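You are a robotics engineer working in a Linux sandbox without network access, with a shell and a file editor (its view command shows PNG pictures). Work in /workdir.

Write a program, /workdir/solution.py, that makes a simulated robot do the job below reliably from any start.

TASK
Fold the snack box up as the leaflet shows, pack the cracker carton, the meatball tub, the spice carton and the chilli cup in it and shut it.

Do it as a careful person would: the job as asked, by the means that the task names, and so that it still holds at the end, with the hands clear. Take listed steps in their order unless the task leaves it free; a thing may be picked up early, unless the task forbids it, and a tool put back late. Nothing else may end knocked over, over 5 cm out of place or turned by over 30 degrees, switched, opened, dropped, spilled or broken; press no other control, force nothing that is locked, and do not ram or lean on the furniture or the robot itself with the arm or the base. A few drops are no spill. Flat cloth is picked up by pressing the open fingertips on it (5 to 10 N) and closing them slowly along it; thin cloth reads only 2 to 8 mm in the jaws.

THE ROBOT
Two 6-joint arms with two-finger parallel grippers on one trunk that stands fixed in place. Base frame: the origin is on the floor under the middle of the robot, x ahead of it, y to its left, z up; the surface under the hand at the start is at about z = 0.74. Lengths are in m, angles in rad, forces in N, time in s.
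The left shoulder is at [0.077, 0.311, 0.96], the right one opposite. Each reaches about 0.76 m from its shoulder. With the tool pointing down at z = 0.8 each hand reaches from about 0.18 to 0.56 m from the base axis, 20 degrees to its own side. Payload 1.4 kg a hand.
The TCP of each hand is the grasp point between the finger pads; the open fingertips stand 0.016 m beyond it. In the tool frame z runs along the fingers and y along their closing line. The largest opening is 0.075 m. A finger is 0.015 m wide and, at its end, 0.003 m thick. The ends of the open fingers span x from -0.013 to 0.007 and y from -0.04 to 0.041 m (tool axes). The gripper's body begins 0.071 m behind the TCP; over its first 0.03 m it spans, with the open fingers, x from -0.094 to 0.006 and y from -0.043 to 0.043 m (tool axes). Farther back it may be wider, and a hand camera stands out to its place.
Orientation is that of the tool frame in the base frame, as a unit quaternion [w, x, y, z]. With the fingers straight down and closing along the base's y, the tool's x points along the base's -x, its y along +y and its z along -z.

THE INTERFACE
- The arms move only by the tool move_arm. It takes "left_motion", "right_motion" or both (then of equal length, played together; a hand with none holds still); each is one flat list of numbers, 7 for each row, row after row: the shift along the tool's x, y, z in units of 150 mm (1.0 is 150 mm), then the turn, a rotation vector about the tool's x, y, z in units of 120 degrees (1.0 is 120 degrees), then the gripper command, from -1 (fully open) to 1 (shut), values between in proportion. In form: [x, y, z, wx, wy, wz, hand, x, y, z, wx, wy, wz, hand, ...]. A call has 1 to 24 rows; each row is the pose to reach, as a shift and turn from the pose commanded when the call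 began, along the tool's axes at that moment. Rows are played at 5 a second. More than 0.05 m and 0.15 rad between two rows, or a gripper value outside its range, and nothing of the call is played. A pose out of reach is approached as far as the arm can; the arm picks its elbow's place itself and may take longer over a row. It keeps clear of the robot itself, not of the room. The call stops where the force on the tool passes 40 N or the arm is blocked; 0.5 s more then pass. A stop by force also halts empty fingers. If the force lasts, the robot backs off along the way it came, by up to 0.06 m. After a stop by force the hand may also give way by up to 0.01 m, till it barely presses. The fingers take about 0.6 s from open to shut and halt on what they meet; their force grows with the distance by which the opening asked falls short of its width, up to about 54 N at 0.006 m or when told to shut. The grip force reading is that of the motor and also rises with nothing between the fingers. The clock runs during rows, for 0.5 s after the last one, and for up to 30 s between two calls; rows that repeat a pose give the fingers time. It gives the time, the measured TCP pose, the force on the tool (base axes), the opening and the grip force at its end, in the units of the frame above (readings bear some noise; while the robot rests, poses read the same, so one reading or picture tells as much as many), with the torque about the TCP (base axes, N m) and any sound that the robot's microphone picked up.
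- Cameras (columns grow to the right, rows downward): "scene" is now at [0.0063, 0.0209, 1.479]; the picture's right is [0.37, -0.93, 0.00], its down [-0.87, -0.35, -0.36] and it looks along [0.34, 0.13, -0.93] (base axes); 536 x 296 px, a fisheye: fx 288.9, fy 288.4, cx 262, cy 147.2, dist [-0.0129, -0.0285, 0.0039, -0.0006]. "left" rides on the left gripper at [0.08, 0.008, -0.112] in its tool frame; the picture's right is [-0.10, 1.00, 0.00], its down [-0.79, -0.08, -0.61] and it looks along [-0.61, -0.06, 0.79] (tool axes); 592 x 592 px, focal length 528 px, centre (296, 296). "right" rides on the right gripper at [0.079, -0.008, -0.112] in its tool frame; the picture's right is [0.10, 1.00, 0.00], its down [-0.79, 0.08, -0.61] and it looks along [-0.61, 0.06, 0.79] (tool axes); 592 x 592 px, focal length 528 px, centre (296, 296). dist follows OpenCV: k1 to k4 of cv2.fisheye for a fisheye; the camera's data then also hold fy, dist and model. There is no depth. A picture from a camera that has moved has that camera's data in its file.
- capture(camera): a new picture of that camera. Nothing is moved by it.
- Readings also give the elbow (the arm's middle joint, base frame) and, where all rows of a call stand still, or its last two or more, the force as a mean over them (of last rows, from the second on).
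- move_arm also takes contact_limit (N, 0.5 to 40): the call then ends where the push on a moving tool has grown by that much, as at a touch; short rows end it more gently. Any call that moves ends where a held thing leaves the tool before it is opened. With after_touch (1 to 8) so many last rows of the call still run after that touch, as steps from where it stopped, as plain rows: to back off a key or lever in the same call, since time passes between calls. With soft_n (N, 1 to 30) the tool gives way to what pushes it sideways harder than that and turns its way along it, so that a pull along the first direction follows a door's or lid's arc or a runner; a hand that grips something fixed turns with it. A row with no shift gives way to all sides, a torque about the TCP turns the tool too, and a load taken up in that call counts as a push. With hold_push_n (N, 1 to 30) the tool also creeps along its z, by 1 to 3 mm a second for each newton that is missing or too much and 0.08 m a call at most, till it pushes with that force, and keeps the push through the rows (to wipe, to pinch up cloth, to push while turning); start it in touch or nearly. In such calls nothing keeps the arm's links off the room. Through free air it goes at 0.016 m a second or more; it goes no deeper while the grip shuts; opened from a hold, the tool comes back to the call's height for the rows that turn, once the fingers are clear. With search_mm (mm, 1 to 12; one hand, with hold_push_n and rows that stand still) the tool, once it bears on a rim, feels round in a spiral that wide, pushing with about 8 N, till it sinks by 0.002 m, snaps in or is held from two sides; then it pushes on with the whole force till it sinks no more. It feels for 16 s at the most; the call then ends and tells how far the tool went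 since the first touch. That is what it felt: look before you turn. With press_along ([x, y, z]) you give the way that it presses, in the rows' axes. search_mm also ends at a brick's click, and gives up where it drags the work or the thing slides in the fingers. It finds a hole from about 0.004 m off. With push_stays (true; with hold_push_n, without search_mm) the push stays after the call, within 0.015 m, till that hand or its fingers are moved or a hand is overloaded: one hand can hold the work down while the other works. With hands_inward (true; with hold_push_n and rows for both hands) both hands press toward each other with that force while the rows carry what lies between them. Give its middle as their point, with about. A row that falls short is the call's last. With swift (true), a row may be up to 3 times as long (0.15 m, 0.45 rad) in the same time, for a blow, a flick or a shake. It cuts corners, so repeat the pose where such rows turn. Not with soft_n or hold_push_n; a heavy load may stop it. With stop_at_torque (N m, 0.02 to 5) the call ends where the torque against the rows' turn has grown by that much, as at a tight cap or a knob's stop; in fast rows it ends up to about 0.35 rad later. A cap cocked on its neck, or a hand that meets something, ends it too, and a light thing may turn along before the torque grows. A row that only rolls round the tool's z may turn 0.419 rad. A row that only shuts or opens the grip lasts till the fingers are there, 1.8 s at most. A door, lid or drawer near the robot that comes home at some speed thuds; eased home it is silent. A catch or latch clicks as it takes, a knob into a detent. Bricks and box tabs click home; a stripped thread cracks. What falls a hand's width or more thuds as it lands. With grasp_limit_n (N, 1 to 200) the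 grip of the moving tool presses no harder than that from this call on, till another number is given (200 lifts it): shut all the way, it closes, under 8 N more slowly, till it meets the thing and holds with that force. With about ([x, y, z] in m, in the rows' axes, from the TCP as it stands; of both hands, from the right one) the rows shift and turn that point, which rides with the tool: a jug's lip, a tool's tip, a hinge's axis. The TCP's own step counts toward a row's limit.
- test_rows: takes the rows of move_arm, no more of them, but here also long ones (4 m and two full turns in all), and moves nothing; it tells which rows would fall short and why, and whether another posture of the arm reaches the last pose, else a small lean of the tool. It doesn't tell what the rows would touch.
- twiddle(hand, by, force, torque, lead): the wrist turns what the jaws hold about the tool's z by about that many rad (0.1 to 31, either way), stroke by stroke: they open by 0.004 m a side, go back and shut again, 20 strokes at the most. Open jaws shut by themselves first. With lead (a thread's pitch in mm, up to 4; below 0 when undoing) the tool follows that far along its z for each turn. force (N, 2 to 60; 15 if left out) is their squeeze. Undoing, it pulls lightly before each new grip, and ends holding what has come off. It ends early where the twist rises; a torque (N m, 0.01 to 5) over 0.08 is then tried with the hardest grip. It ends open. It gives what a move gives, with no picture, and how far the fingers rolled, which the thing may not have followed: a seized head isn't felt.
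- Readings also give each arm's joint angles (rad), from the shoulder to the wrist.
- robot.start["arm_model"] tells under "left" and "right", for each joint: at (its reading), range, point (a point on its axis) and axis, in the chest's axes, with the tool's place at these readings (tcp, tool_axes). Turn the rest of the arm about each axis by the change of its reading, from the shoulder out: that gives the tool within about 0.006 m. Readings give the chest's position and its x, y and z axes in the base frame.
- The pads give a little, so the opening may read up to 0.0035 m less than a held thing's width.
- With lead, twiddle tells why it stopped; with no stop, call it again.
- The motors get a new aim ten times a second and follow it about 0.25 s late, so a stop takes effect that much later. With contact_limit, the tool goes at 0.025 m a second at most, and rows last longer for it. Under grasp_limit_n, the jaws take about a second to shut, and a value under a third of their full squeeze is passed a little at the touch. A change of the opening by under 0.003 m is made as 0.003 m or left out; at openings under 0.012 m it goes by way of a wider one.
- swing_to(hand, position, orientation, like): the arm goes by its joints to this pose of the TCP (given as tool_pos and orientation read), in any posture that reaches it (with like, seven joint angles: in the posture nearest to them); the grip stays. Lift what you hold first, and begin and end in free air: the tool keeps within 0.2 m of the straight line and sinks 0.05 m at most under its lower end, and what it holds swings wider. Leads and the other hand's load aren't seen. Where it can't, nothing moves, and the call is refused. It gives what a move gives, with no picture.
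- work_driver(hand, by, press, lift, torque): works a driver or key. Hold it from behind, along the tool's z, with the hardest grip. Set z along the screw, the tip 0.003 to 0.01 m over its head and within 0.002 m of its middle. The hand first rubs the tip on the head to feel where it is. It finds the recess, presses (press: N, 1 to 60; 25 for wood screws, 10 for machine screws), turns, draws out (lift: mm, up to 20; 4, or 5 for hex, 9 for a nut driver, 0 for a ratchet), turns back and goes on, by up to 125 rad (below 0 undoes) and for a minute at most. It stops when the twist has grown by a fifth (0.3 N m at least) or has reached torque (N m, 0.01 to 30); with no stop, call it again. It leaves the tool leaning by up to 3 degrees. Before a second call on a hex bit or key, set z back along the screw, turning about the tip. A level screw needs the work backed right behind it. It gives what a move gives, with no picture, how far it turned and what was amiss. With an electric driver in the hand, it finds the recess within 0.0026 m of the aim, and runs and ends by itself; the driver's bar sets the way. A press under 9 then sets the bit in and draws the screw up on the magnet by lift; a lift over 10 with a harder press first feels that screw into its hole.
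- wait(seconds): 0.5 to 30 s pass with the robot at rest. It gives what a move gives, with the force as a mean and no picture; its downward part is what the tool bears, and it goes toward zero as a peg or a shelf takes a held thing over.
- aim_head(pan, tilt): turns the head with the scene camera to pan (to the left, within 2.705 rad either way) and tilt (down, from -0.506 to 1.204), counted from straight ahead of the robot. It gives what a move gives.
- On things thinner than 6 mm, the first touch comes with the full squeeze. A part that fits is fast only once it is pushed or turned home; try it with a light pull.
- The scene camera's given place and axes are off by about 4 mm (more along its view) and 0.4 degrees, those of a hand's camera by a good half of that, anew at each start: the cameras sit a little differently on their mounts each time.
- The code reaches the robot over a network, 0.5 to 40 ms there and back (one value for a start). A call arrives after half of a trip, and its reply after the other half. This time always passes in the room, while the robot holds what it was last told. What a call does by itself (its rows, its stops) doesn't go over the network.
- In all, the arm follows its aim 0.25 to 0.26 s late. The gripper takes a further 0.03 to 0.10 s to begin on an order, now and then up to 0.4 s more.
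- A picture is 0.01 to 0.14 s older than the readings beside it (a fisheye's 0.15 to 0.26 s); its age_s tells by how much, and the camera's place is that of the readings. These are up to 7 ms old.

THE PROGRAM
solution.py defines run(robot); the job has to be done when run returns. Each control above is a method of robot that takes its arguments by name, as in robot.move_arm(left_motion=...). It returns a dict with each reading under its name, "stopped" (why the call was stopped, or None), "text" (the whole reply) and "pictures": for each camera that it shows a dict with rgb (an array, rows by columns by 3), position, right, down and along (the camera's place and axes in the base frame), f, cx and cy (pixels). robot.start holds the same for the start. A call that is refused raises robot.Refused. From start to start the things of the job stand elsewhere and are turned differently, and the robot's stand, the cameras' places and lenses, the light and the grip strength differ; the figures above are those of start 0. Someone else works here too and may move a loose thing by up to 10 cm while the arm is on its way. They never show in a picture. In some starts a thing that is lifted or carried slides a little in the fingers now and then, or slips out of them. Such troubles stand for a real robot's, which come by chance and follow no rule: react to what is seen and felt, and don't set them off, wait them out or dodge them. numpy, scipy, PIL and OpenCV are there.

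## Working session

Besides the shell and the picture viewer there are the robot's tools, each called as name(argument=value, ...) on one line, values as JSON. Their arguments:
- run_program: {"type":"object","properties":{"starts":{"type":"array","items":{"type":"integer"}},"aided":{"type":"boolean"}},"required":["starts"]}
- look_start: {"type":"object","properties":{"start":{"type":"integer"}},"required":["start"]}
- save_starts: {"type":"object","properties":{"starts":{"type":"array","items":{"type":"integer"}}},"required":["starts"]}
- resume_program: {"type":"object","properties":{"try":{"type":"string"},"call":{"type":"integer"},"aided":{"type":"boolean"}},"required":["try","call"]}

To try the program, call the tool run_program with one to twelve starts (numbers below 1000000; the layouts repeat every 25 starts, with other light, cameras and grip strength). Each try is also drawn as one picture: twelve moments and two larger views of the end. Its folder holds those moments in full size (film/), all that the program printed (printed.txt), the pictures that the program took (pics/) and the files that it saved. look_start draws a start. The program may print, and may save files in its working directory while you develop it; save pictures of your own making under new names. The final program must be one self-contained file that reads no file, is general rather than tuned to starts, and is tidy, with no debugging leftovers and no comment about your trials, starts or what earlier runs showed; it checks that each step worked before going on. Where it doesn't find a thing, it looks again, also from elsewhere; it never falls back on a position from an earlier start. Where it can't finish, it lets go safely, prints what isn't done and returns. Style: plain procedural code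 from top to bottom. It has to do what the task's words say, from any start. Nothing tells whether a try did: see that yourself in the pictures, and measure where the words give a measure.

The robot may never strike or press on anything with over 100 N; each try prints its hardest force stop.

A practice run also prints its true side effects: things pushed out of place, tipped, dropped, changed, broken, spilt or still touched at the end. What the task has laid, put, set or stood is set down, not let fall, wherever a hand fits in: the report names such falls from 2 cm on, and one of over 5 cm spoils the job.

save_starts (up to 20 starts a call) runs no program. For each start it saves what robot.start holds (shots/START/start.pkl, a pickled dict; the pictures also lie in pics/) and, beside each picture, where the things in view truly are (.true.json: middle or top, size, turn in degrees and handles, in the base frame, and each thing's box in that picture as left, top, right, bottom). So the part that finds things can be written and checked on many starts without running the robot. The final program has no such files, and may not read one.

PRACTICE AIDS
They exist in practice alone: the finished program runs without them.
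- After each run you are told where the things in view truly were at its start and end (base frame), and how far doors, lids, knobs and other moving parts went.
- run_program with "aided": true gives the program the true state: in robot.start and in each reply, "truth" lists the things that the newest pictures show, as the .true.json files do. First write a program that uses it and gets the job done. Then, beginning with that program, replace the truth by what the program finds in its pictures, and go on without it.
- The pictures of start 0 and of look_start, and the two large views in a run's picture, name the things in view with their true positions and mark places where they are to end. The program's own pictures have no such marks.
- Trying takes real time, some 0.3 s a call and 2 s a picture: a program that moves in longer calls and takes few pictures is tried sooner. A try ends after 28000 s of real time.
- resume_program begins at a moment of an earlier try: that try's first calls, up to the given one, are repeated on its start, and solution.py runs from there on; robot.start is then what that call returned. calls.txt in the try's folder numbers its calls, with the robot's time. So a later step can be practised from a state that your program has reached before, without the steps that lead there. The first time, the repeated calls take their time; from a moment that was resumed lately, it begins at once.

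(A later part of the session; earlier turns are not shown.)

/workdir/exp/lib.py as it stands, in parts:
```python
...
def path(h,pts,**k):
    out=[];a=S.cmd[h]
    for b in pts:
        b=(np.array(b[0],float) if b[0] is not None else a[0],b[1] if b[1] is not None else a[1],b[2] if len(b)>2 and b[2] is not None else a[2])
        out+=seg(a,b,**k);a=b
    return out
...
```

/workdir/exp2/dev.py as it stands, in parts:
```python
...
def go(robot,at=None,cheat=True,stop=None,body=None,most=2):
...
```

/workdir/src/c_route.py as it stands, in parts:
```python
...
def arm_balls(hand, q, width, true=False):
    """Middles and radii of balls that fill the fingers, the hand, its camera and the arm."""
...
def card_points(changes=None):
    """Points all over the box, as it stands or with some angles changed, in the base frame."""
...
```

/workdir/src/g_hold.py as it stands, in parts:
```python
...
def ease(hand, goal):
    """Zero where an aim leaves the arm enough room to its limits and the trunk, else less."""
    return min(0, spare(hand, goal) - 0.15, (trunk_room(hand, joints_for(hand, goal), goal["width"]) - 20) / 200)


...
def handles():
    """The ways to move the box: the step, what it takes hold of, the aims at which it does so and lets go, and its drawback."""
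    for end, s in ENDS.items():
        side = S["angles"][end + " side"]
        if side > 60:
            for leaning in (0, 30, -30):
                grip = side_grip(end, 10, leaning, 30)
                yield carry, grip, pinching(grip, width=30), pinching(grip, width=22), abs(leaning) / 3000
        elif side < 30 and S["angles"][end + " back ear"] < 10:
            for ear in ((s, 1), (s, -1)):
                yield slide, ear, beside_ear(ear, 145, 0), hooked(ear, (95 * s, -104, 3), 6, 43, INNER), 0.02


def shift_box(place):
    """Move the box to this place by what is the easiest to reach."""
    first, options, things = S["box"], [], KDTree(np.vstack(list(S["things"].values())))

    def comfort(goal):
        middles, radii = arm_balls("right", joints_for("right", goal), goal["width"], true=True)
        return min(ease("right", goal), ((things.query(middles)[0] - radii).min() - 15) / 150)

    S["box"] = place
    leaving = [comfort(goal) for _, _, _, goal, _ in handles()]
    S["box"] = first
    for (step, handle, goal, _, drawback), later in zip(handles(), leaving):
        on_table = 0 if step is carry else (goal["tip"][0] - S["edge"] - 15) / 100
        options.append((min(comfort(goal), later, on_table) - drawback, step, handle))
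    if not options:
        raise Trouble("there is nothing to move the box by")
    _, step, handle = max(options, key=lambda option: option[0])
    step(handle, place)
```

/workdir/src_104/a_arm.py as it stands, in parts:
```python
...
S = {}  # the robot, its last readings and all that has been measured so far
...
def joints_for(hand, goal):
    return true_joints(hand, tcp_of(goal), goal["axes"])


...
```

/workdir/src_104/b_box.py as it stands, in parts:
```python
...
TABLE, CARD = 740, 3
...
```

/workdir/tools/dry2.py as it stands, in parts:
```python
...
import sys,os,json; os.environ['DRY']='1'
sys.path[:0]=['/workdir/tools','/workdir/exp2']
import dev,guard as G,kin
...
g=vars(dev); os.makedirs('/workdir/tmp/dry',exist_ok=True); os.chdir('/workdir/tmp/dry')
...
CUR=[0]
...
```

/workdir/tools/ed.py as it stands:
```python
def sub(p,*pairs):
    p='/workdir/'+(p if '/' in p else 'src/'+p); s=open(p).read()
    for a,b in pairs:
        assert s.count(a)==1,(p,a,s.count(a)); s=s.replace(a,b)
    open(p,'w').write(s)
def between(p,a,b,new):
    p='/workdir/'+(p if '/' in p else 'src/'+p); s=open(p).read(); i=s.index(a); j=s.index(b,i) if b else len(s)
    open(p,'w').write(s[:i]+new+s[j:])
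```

View /workdir/runs/107_start28/film.png

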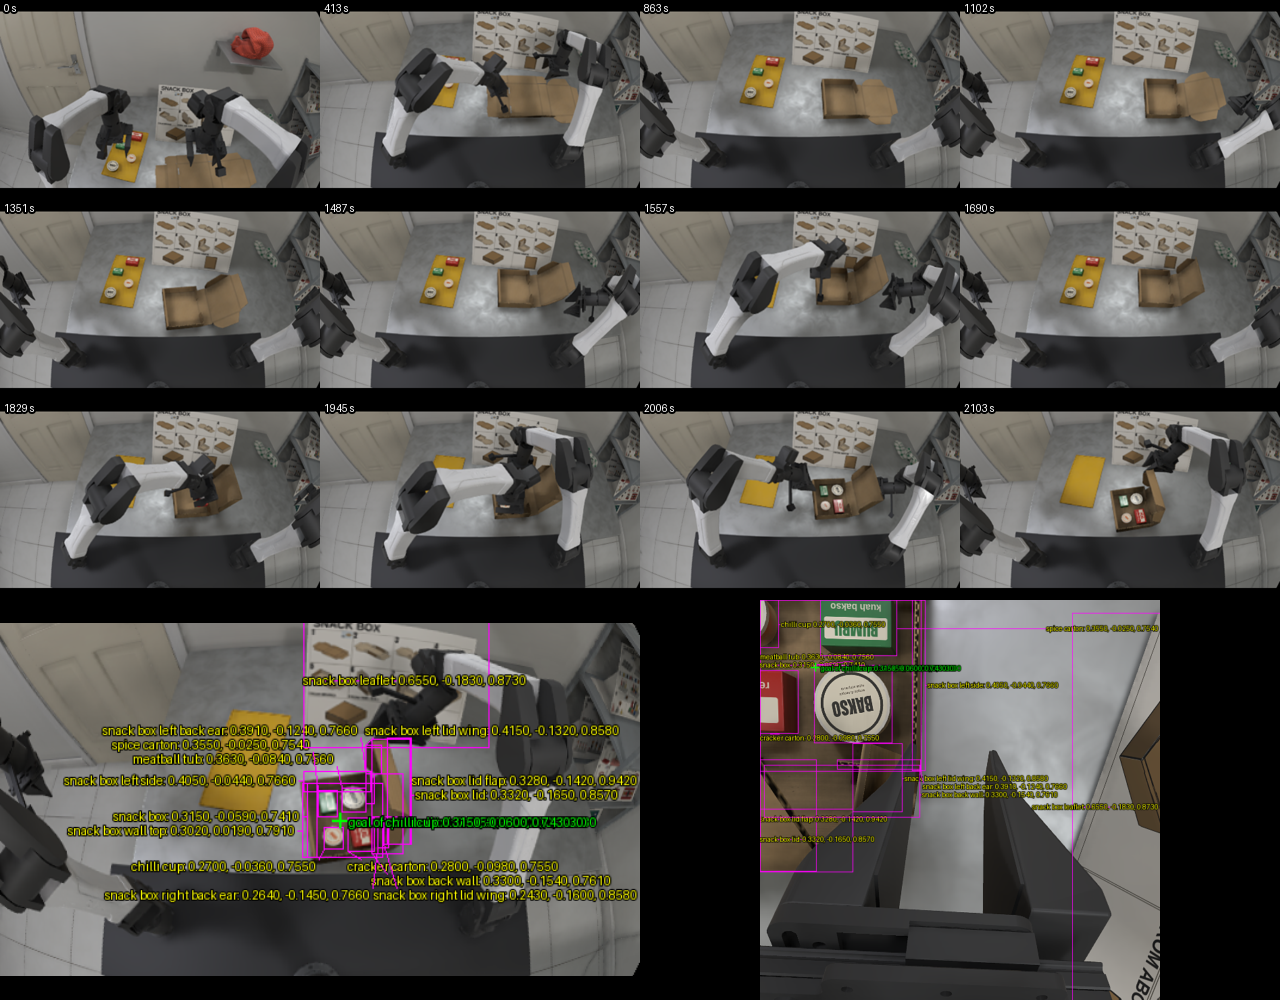

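```bash
cd /workdir && cat tmp/g7.py | head -30; ls runs/107_start31/pics | grep scene.png | tail -32 | tr '\n' ' '; echo; ls runs/107_start48/pics | grep scene.png | tail -20 | tr '\n' ' '; echo;  ls runs/107_start34/pics | grep scene.png | tail -20 | tr '\n' ' '; echo; ls runs/107_start28/pics | grep scene.png | tail -12 | tr '\n' ' '; cat src/d_see.py
```

```text
import cv2,sys,numpy as np
ims=[cv2.resize(cv2.imread(f'/workdir/runs/{sys.argv[1]}/pics/{n}.png'),None,fx=.65,fy=.65,interpolation=cv2.INTER_AREA) for n in sys.argv[2:]]
cv2.imwrite('/workdir/tmp/a.png',np.hstack(ims))
652_scene.png 655_scene.png 668_scene.png 679_scene.png 684_scene.png 696_scene.png 702_scene.png 714_scene.png 719_scene.png 732_scene.png 740_scene.png 750_scene.png 753_scene.png 768_scene.png 777_scene.png 780_scene.png 793_scene.png 802_scene.png 805_scene.png 818_scene.png 829_scene.png 837_scene.png 845_scene.png 856_scene.png 872_scene.png 889_scene.png 906_scene.png 924_scene.png 928_scene.png 976_scene.png 986_scene.png 991_scene.png 
615_scene.png 618_scene.png 634_scene.png 644_scene.png 647_scene.png 660_scene.png 670_scene.png 675_scene.png 688_scene.png 693_scene.png 705_scene.png 710_scene.png 721_scene.png 727_scene.png 738_scene.png 743_scene.png 755_scene.png 761_scene.png 776_scene.png 787_scene.png 
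444_scene.png 451_scene.png 460_scene.png 465_scene.png 519_scene.png 529_scene.png 531_scene.png 545_scene.png 553_scene.png 555_scene.png 567_scene.png 574_scene.png 576_scene.png 588_scene.png 595_scene.png 597_scene.png 609_scene.png 617_scene.png 619_scene.png 631_scene.png 
837_scene.png 849_scene.png 857_scene.png 866_scene.png 877_scene.png 893_scene.png 909_scene.png 925_scene.png 944_scene.png 954_scene.png 965_scene.png 968_scene.png 

# ------------------------------------------------------------------ cameras


def picture_pose(picture):
    axes = Rotation.from_matrix(np.c_[picture["right"], picture["down"], picture["along"]]).as_matrix()
    return 1000 * vec(*picture["position"]), axes


def view_of(camera, picture):
    """A picture with its colours balanced, and with where the arms were when it was taken."""
    rgb = cv2.GaussianBlur(picture["rgb"].astype(np.float32), (0, 0), 0.6 if camera == "scene" else 0.8)
    coarse = cv2.blur(rgb, (7, 7))[::7, ::7].reshape(-1, 3) + 1
    cast = np.log(coarse[coarse[:, 1] > 40] / coarse[coarse[:, 1] > 40, 1:2])
    warmth = cast[:, 0] - cast[:, 2]
    rgb /= np.exp(np.median(cast[warmth < np.percentile(warmth, 5) + 0.15], axis=0)).astype(np.float32)
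    place, axes = picture_pose(picture)
    slope = np.hypot(*np.gradient(np.log(rgb[..., 0] + 15)))
    busy = cv2.GaussianBlur(slope, (0, 0), 0.8 if camera == "scene" else 2) - cv2.GaussianBlur(slope, (0, 0), 8)
    view = {"camera": camera, "lens": picture, "rgb": rgb, "warm": rgb[..., 0] - rgb[..., 2], "busy": busy,
            "pose": (place, axes), "nudge": np.zeros(6)}
    if camera in HANDS:
        offset, turn = S["mount"][camera]
        view["q"] = joints_at(camera, place - axes @ turn.T @ offset, axes @ turn.T)
    view["clear"] = clear_of_arms(view, rgb.shape[:2])
    return view


def snap(camera):
    return view_of(camera, call("capture", camera=camera)["pictures"][camera])


def camera_pose(view):
    if view["camera"] in HANDS:
        tcp, tool = true_pose(view["camera"], view["q"])
        offset, turn = S["mount"][view["camera"]]
        place, axes = tcp + tool @ offset, tool @ turn
    else:
        place, axes = view["pose"]
    slip = S["errors"][view["camera"]][18:24] + view["nudge"]
    return place + axes @ slip[:3], axes @ spin(slip[3:])


def project(view, points):
    """Pixel places of points of the base frame."""
    (place, axes), lens = camera_pose(view), view["lens"]
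    ray = (points - place) @ axes
    flat = ray[..., :2] / np.maximum(ray[..., 2:], 1)
    if "dist" in lens:
        angle = np.arctan(np.linalg.norm(flat, axis=-1, keepdims=True))
        flat = unit(flat) * angle * np.polyval([*lens["dist"][::-1], 1], angle**2)
    return flat * [lens["f"], lens.get("fy", lens["f"])] + [lens["cx"] - 0.5, lens["cy"] - 0.5]


def sample(image, pixels):
    pixels = np.float32(pixels)
    return cv2.remap(image, pixels[..., 0], pixels[..., 1], cv2.INTER_LINEAR)


def clear_of_arms(view, size):
    """The picture's pixels that show no arm."""
    (place, axes), f = camera_pose(view), view["lens"]["f"]
    clear = np.ones(size, np.uint8)
    for hand in HANDS:
        own = hand == view["camera"]
        middles, radii = arm_balls(hand, view["q"] if own else read_joints(hand), OPEN if own else read_width(hand), true=True)
        clear[int(0.78 * size[0]):] *= not own
        for part in BALL_GROUPS:
            seen = part[((middles[part] - place) @ axes[:, 2] > radii[part] + 10)]
            rims = middles[seen, None] + radii[seen, None, None] * (CIRCLE @ axes.T)
            if len(seen):
                cv2.fillConvexPoly(clear, cv2.convexHull(np.int32(project(view, rims).reshape(-1, 2).clip(-5000, 5000))), 0)
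    return cv2.erode(clear, np.ones((int(f / 50),) * 2), borderValue=0)


def top_view(view, image, height=0):
    """The image as it lies on a level plane at this height over the table; rows go with x and columns with y."""
    return sample(image, project(view, TOP_GRID + (TABLE + height) * Z))


CIRCLE = vec(*[heading(degrees) for degrees in range(0, 360, 30)])
TOP_STEP = 3
TOP_GRID = np.moveaxis(np.mgrid[0:960:TOP_STEP, -840:660:TOP_STEP, 0:1], 0, -1)[:, :, 0].astype(float)


# ------------------------------------------------------------------ seeing the box

SLOTS = [[(s * 32, 72), (s * 68.6, 72), (s * 68.6, 76.5), (s * 32, 76.5)][::s] for s in (1, -1)]
MAP_ORIGIN = vec(-150, -335)
LEEWAY = (0.6, 0.0015)


def blank_map():
    """The flat blank in half millimetres: each panel's number, or -1."""
    chart = np.full((1060, 600), -1, np.int8)
    for number, outline in [*enumerate(panel[3] for panel in PANELS.values()), *[(-1, slot) for slot in SLOTS]]:
        cv2.fillPoly(chart, [np.int32(32 * (vec(*outline) - MAP_ORIGIN))], number, shift=4)
    return chart


def panel_at(points):
    column, row = np.moveaxis(np.int32(np.clip(2 * (points[..., :2] - MAP_ORIGIN) + 0.5, 0, [599, 1059])), -1, 0)
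    return BLANK[row, column]


def rim_points():
    """Points along the panels' outlines: their panel, place, outward direction and whether the edge is a cut one."""
    rows = []
    for number, outline in [*enumerate(panel[3] for panel in PANELS.values()), *[(0, slot) for slot in SLOTS]]:
        for a, b in zip(vec(*outline), np.roll(outline, -1, 0)):
            length, (x, y) = np.linalg.norm(b - a), unit(b - a)
            for t in np.linspace(2, length - 2, int(length / 4)) * (length >= 8):
                rows.append([number, *(a + t * vec(x, y)), 0, -y, x, 0])
    numbers, places, outward = np.int32(rows)[:, 0], vec(*rows)[:, 1:4], vec(*rows)[:, 4:]
    return numbers, places, outward, panel_at(places + outward) < 0


BLANK = blank_map()
RIM_PANEL, RIM, RIM_OUT, RIM_CUT = rim_points()


def placed_panels():
    """Turns and shifts that take the flat blank's points into the base frame, by panel number."""
    turns, shifts = zip(*panel_frames(S["angles"]).values())
    return rot(Z, S["box"][2]) @ np.array(turns), from_box(shifts)


def placed(panels, numbers, points):
    return np.einsum("nij,nj->ni", panels[0][numbers], points) + panels[1][numbers]


def first_hit(panels, eye, points):
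    """The panel that the line of sight through each point meets first (or -1), and how far beyond the point."""
    turns, shifts = panels
    start = np.einsum("pi,pij->pj", eye - shifts, turns)[:, None]
    rays = unit(points - eye) @ turns
    far = (CARD * (start[..., 2] > CARD / 2) - start[..., 2]) / (rays[..., 2] + 1e-9)
    far[(far < 0) | (panel_at(start + far[..., None] * rays) != np.arange(len(turns))[:, None])] = np.inf
    return np.where(np.isinf(far.min(0)), -1, far.argmin(0)), far.min(0) - np.linalg.norm(points - eye, axis=1)


def card_edges(view):
    """The rim points that this view should show, and which of them show as a line rather than as the end of the card."""
    panels, eye = placed_panels(), camera_pose(view)[0]
    turns = panels[0][RIM_PANEL]
    local = np.einsum("ni,nij->nj", eye - panels[1][RIM_PANEL], turns) - RIM
    flat = RIM + CARD * Z * (local[:, 2:] > CARD / 2)
    points, out = placed(panels, RIM_PANEL, flat), np.einsum("nij,nj->ni", turns, RIM_OUT)
    pixels = project(view, points)
    along = unit(project(view, points + np.cross(out, turns[:, :, 2])) - pixels)
    normals = along[:, ::-1] * [1, -1]
    scale = ((project(view, points + out) - pixels) * normals).sum(1)
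    thick = abs(((project(view, points + CARD * turns[:, :, 2]) - pixels) * normals).sum(1))
    inward = out * (2.5 / np.maximum(abs(scale), 0.01))[:, None]
    inner, outer = (first_hit(panels, eye, points + s * inward)[0] for s in (-1, 1))
    bare, level = RIM_CUT & (first_hit(panels, eye, points)[1] > -3), turns[:, 2, 2] > 0.9
    fluted = bare & ((local * RIM_OUT).sum(1) > 0) & (thick > 1.5)
    apart = bare & (inner == RIM_PANEL) & (outer >= 0) & (abs((turns[:, :, 2] * panels[0][outer, :, 2]).sum(1)) < 0.8)
    line = (fluted | apart) & ~level
    flat[line & fluted, 2] = CARD / 2
    keep = (line | (inner == RIM_PANEL) & ((outer < 0) | fluted)) & (sample(view["clear"], pixels[None])[0] > 0)
    pixels = project(view, placed(panels, RIM_PANEL, flat))
    return np.flatnonzero(keep), flat[keep], pixels[keep], (normals * np.sign(scale)[:, None])[keep], line[keep]


def find_edges(view, pixels, normals, line, reach):
    """Where, within reach along each normal, the card's colour ends or a line lies, and whether it is plain enough."""
    if not len(pixels):
        return pixels, np.zeros(0, bool)
    offsets = np.arange(-reach - 2, reach + 2.1, 0.5)
    spots = pixels[:, None] + offsets[:, None] * normals[:, None]
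    warm, busy = (np.mean([sample(view[image], spots + aside * normals[:, None, ::-1] * [1, -1]) for aside in (-2, 0, 2)], axis=0)
                  for image in ("warm", "busy"))
    plain = np.where(line[:, None], busy[:, 3:-3] / 0.006, warm[:, 1:-5] - warm[:, 5:-1])
    peaks = (plain[:, 1:-1] >= plain[:, :-2]) & (plain[:, 1:-1] > plain[:, 2:])
    worth = peaks * np.minimum(plain[:, 1:-1], 0.7 * plain.max(1, keepdims=True)) / (1 + (offsets[4:-4] / reach)**2)
    rows, best = np.arange(len(pixels)), worth.argmax(1)
    before, peak, after = (plain[rows, best + i] for i in range(3))
    offset = offsets[4:-4][best] + 0.25 * np.clip((before - after) / np.minimum(before - 2 * peak + after, -1e-3), -2, 2)
    least = np.where(line, 1, np.maximum(5, 0.22 * warm[rows, best + 1]))
    return pixels + offset[:, None] * normals, peaks[rows, best] & (peak > least)


def misfit_of(view, rims, flat, spots, normals):
    return lambda: ((project(view, placed(placed_panels(), RIM_PANEL[rims], flat)) - spots) * normals).sum(1)


def rims_of(panels):
    return np.isin(RIM_PANEL, [list(PANELS).index(name) for name in panels])


def match_card(view, reach, panels=PANELS):
    """Pair the panels' expected edges with those in the picture; returns what tells how far they lie apart."""
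    rims, flat, pixels, normals, line = card_edges(view)
    spots, found = find_edges(view, pixels, normals, line, max(1.5, reach * (0.4 if view["camera"] == "scene" else 1)))
    view["support"] = rims, found
    found = found & rims_of(panels)[rims]
    return misfit_of(view, rims[found], flat[found], spots[found], normals[found])


def own_knobs(view, leeway):
    """A view's camera may be off by itself, by about the leeway in mm and rad."""
    return [(view["nudge"], i, 0, leeway[i // 3]) for i in range(6)]


def slopes_of(misfit, knobs):
    """The misfit, and how it changes when each knob (holder, key, expected value, spread) is turned by its spread."""
    now, slopes = misfit(), []
    for holder, key, _, spread in knobs:
        holder[key] += spread / 1000
        slopes.append(1000 * (misfit() - now))
        holder[key] -= spread / 1000
    return now, np.array(slopes)


def adjust(views, knobs, reaches, panels=PANELS, leeway=LEEWAY):
    """Turn the knobs till the model's edges lie on those of the views."""
    shared = len(knobs)
    knobs = knobs + [knob for view in views for knob in own_knobs(view, leeway)]
    for reach in reaches:
        misfits = [match_card(view, reach, panels) for view in views]
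        for _ in range(2):
            weight, pull = np.eye(len(knobs)), vec(*[(usual - holder[key]) / spread for holder, key, usual, spread in knobs])
            for number, misfit in enumerate(misfits):
                own = np.r_[:shared, shared + 6 * number + np.arange(6)]
                now, slopes = slopes_of(misfit, [knobs[i] for i in own])
                trusted = slopes / (1 + (4 * now / reach)**2) / (reach / 2)**2
                weight[np.ix_(own, own)] += trusted @ slopes.T
                pull[own] -= trusted @ now
            for (holder, key, _, spread), change in zip(knobs, np.linalg.solve(weight, pull)):
                holder[key] += spread * change


def card_mask(view):
    red, green, blue = np.moveaxis(view["rgb"] + 3, -1, 0)
    return (red > 1.25 * blue) & (red < 2.6 * blue) & (green > 0.66 * red) & (green > 1.08 * blue) & (red > 35)


def board_mask(view):
    red, green, blue = np.moveaxis(view["rgb"] + 3, -1, 0)
    return (green > 2.2 * blue) & (red > green) & (red < 1.7 * green)


def card_chart(view):
    """The top view's cells as 1 where they show card or what is in the box, -1 elsewhere and 0 where an arm hides them."""
    if "chart" not in view:
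        card = binary_fill_holes(cv2.morphologyEx(np.uint8(card_mask(view)), cv2.MORPH_CLOSE, np.ones((3, 3))))
        view["chart"] = np.pad(top_view(view, view["clear"] * np.where(card & ~board_mask(view), 1, -1).astype(np.float32)), 125)
    return view["chart"]


def search_box(view, yaws, within=1000):
    """The place and yaw at which the box, folded as it is, covers most card in this view; how much, and what share of it."""
    eye, was, results = camera_pose(view)[0], S["box"], []
    low, high = (np.clip(np.int32((was[:2] - TOP_GRID[0, 0, :2] + s * within) / TOP_STEP), 0, TOP_GRID.shape[:2]) for s in (-1, 1))
    chart, frames = card_chart(view)[low[0]:high[0] + 250, low[1]:high[1] + 250], panel_frames(S["angles"])
    outlines = [np.c_[PANELS[name][3], np.ones(len(PANELS[name][3]))] @ turn.T + shift for name, (turn, shift) in frames.items()]
    for yaw in yaws:
        shape, turn = np.zeros((251, 251), np.float32), rot(Z, yaw)
        for outline in outlines:
            corners = outline @ turn.T + vec(*was[:2], TABLE)
            shadow = eye + (corners - eye) * (TABLE - eye[2]) / (corners[:, 2:] - eye[2])
            cv2.fillPoly(shape, [np.int32(16 * ((shadow[:, 1::-1] - was[1::-1]) / TOP_STEP + 125))], 1, shift=4)
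        cover = cv2.matchTemplate(chart, shape, cv2.TM_CCORR)
        cell = low + np.unravel_index(cover.argmax(), cover.shape)
        results.append((cover.max(), cover.max() / shape.sum(), *TOP_GRID[tuple(cell)][:2], yaw))
    return vec(*max(results)[2:]), *max(results)[:2]
```

```bash
cd /workdir && cat > tools/sc.py <<'EOF'
"""contact sheet of scene pictures: sc.py RUN_startS first last [cols] [scale]"""
import cv2,sys,glob,numpy as np,os
fs=sorted(glob.glob(f'/workdir/runs/{sys.argv[1]}/pics/*_scene.png'),key=lambda f:int(os.path.basename(f).split('_')[0]))
fs=[f for f in fs if int(sys.argv[2])<=int(os.path.basename(f).split('_')[0])<=int(sys.argv[3])]
c=int(sys.argv[4]) if len(sys.argv)>4 else 4; k=float(sys.argv[5]) if len(sys.argv)>5 else 1
ims=[]
for f in fs:
    im=cv2.resize(cv2.imread(f)[20:260,180:480],None,fx=k,fy=k); cv2.putText(im,os.path.basename(f).split('_')[0],(4,16),0,.55,(0,255,255),2); ims.append(im)
ims+=[ims[0]*0]*(-len(ims)%c)
cv2.imwrite('/workdir/tmp/a.png',np.vstack([np.hstack(ims[i:i+c]) for i in range(0,len(ims),c)]))
EOF
python3 tools/sc.py 107_start48 615 787 5 0.85; cp tmp/a.png tmp/b.png; python3 tools/sc.py 107_start34 519 631 5 0.85
```

```text
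(no output)
```

View /workdir/tmp/b.png

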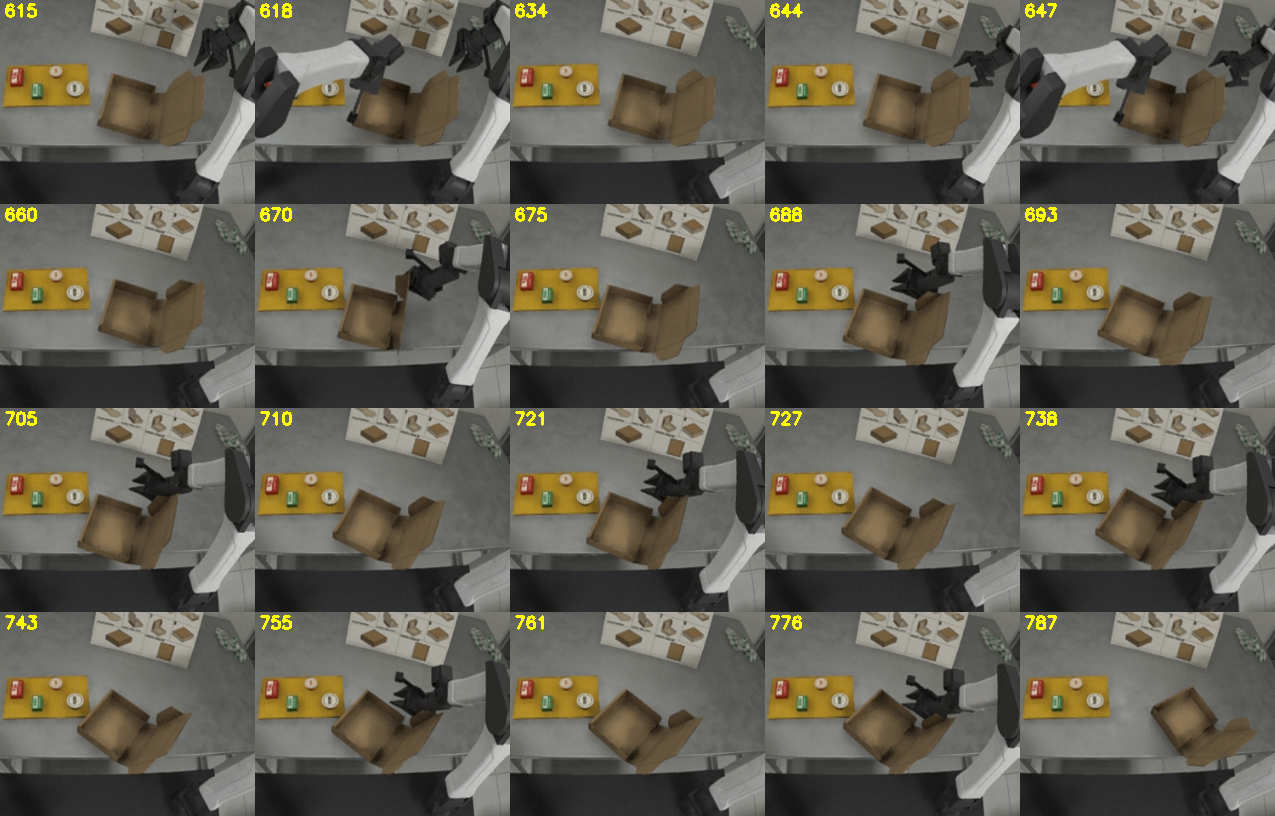

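View /workdir/tmp/a.png

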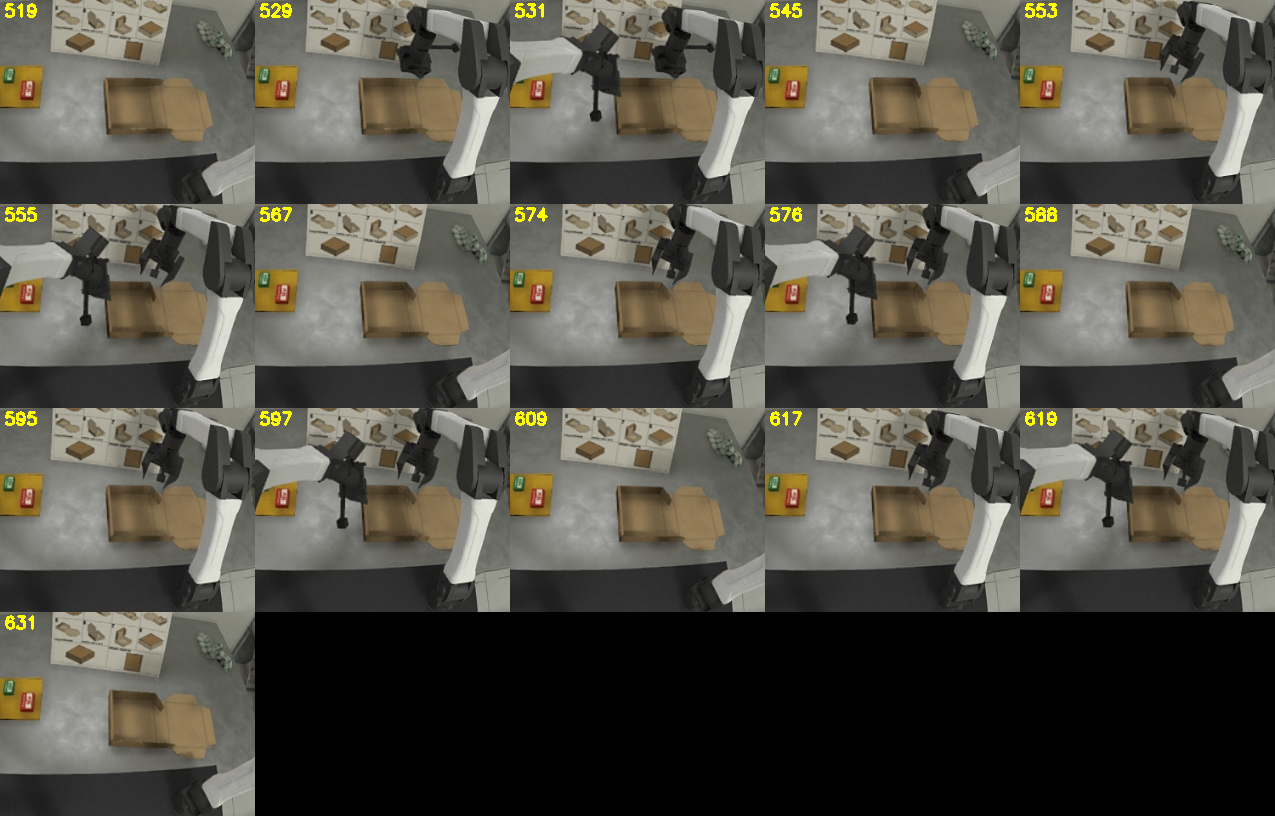

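```bash
cd /workdir && cat > tmp/e1.py <<'EOF'
import sys; sys.path.insert(0,'/workdir/tools')
from ed import *
sub('g_hold.py',('''    first, options, things = S["box"], [], KDTree(np.vstack(list(S["things"].values())))

    def comfort(goal):
        middles, radii = arm_balls("right", joints_for("right", goal), goal["width"], true=True)
        return min(ease("right", goal), ((things.query(middles)[0] - radii).min() - 15) / 150)
''','''    first, options = S["box"], []

    def comfort(goal):
        card, (middles, radii) = card_points(), arm_balls("right", joints_for("right", goal), goal["width"], true=True)
        things = KDTree(np.vstack([*S["things"].values(), card[card[:, 2] > TABLE + 60]]))
        return min(ease("right", goal), ((things.query(middles)[0] - radii).min() - 15) / 80)
'''))
EOF
python3 tmp/e1.py; cat > tmp/p1.py <<'EOF'
_c,_s,_sb=carry,slide,shift_box
def shift_box(place):
    def f(goal):
        card,(m,r)=card_points(),arm_balls("right", joints_for("right", goal), goal["width"], true=True)
        d=lambda P:(KDTree(P).query(m)[0]-r).min() if len(P) else 99
        return '%.2f/%.0f/%.0f'%(ease('right',goal),d(np.vstack(list(S['things'].values()))),d(card[card[:,2]>TABLE+60]))
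    first=S['box']; a=[(h[0][:3]+str(h[2]) if s.__name__=='carry' else h,f(g_)) for s,h,g_,_,_ in handles()]
    S['box']=place; b=[f(g_) for _,_,_,g_,_ in handles()]; S['box']=first
    print('   ',' '.join(f'{n}:{x}>{y}' for (n,x),y in zip(a,b))); _sb(place)
def carry(grip,place): print(CUR[0],'carry',grip[0],grip[2],S['box'].round(),place.round()); _c(grip,place)
def slide(ear,place): print(CUR[0],'slide',ear,S['box'].round(),place.round()); _s(ear,place)
g.update(carry=carry,slide=slide,shift_box=shift_box)
EOF
python3 tools/dry2.py "[9,23]" /workdir/tmp/p1.py 2>&1 | grep -v "|"; grep -n "side_grip(" src_104/*.py
```

```text
    (1, 1):0.00/36/99>0.00/6/99 (1, -1):0.00/43/99>0.00/6/99 (-1, 1):0.00/220/99>0.00/197/99 (-1, -1):-0.11/244/99>0.00/195/99
9 slide (-1, 1) [ 333. -141.   15.] [ 393. -235.    0.]
    (1, 1):0.00/4/99>0.00/21/99 (1, -1):0.00/-4/99>0.00/21/99 nea0:0.00/213/99>0.00/234/99 nea-30:-0.28/203/99>-0.34/214/99 nea30:0.00/182/99>0.00/205/99
9 carry near side 0 [ 393. -235.    0.] [ 368. -235.    0.]
    far180:0.00/64/68>0.00/74/68 far210:-0.02/69/0>-0.10/84/0 far150:0.00/34/116>0.00/40/116 nea0:0.00/234/68>-0.01/243/68 nea-30:-0.34/214/0>-0.47/187/0 nea30:0.00/205/116>0.00/210/116
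9 carry far side 180 [ 368. -235.    0.] [ 363. -200.    0.]
    far180:0.00/74/80>-0.08/72/80 far210:-0.10/80/140>-0.33/69/100 far150:0.00/40/21>0.00/65/21 nea0:-0.01/243/80>-0.47/218/80 nea-30:-0.47/187/140>-0.80/142/105 nea30:0.00/210/17>-0.15/233/21
9 carry far side 150 [ 363. -200.    0.] [ 371. -200.  -18.]
    far180:-0.08/69/41>0.00/32/41 far210:-0.33/68/100>-0.19/36/100 far150:0.00/65/-10>0.00/0/-10 nea0:-0.47/218/80>-0.05/201/80 nea-30:-0.80/142/105>-0.43/148/140 nea30:-0.15/233/21>0.00/164/21
9 carry far side 180 [ 371. -200.  -18.] [ 421. -190.   -3.]
    far180:0.00/32/41>0.00/76/41 far210:-0.19/33/101>-0.13/89/100 far150:0.00/0/-10>0.00/40/-10 nea0:-0.05/201/41>-0.08/230/41 nea-30:-0.43/148/101>-0.50/164/100 nea30:0.00/164/-14>0.00/205/-14
9 carry far side 180 [ 421. -190.   -3.] [ 368. -160.    4.]
The box is folded, packed and shut.
    (1, 1):0.00/120/99>0.00/124/99 (1, -1):0.00/124/99>0.00/124/99 (-1, 1):0.00/257/99>0.00/264/99 (-1, -1):0.00/243/99>0.00/254/99
23 slide (1, 1) [ 417. -285.    0.] [ 425. -301.    0.]
    (1, 1):0.00/110/99>0.00/165/99 (1, -1):0.00/114/99>0.00/168/99 nea0:0.00/183/99>0.00/203/99 nea-30:0.00/110/99>-0.01/138/99 nea30:0.00/229/99>0.00/243/99
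23 carry near side 0 [ 425. -301.    0.] [ 380. -301.    0.]
    far180:0.00/171/68>0.00/111/68 far210:0.00/92/0>-0.09/44/0 far150:0.00/161/116>0.00/126/116 nea0:0.00/203/68>0.00/158/68 nea-30:-0.01/138/0>-0.45/116/0 nea30:0.00/242/116>0.00/160/116
23 carry far side 180 [ 380. -301.    0.] [ 372. -200.    0.]
    far180:0.00/111/80>-0.08/129/80 far210:-0.09/44/140>-0.33/51/103 far150:0.00/125/21>0.00/151/21 nea0:0.00/156/80>-0.46/133/80 nea-30:-0.45/116/140>-0.79/72/108 nea30:0.00/158/18>-0.15/135/21
23 carry far side 150 [ 372. -200.    0.] [ 375. -200.  -18.]
    far180:-0.08/129/41>0.00/110/41 far210:-0.33/51/101>-0.23/44/100 far150:0.00/150/-10>0.00/122/-10 nea0:-0.46/132/80>-0.04/118/80 nea-30:-0.79/72/108>-0.43/68/140 nea30:-0.15/134/21>0.00/120/21
23 carry far side 180 [ 375. -200.  -18.] [ 425. -190.   -3.]
    far180:0.00/110/41>0.00/91/41 far210:-0.23/44/101>-0.10/44/100 far150:0.00/122/-10>0.00/93/-10 nea0:-0.04/116/41>-0.02/142/41 nea-30:-0.43/68/101>-0.45/117/100 nea30:0.00/118/-14>0.00/144/-14
23 carry far side 180 [ 425. -190.   -3.] [ 372. -173.    4.]
The box is folded, packed and shut.
src_104/g_hold.py:93:def side_grip(end, y=0, leaning=0, height=25):
src_104/g_hold.py:114:    grips = [side_grip(end, 10, height=30) for end in ENDS if S["angles"][end + " side"] > 60]
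src_104/h_fold.py:133:    grip = side_grip("far", -50, -22)
src_104/h_fold.py:158:    grip, now = side_grip("far", -50, -22), S["angles"]
src_104/h_fold.py:187:    take(side_grip("far", -50, -22), 40)
src_104/h_fold.py:229:    take(side_grip("far", -45, 37, 27), 55, room=60, opening=25)
```

```bash
cd /workdir && cat > tmp/e1.py <<'EOF'
import sys; sys.path.insert(0,'/workdir/tools')
from ed import *
sub('g_hold.py',('''.min() - 15) / 80)''','''.min() - 25) / 100)'''),('abs(leaning) / 3000','abs(leaning) / 300'))
EOF
python3 tmp/e1.py; python3 tools/dry2.py "[9,23]" /workdir/tmp/p1.py 2>&1 | grep -v "|" | grep -v "^  "; cat > tmp/stub.py <<'EOF'
import sys; sys.path.insert(0,'/workdir/exp2')
import dev
def run(robot): dev.go(robot,most=9,cheat=False)
EOF
cp tmp/stub.py solution.py
```

```text
9 slide (-1, 1) [ 333. -141.   15.] [ 393. -235.    0.]
9 carry near side 0 [ 393. -235.    0.] [ 368. -235.    0.]
9 carry far side 180 [ 368. -235.    0.] [ 363. -200.    0.]
9 carry far side 180 [ 363. -200.    0.] [ 371. -200.  -18.]
9 carry far side 180 [ 371. -200.  -18.] [ 421. -190.   -3.]
9 carry far side 180 [ 421. -190.   -3.] [ 368. -160.    4.]
The box is folded, packed and shut.
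23 slide (1, 1) [ 417. -285.    0.] [ 425. -301.    0.]
23 carry near side 0 [ 425. -301.    0.] [ 380. -301.    0.]
23 carry far side 180 [ 380. -301.    0.] [ 372. -200.    0.]
23 carry far side 180 [ 372. -200.    0.] [ 375. -200.  -18.]
23 carry far side 180 [ 375. -200.  -18.] [ 425. -190.   -3.]
23 carry far side 180 [ 425. -190.   -3.] [ 372. -173.    4.]
The box is folded, packed and shut.
```

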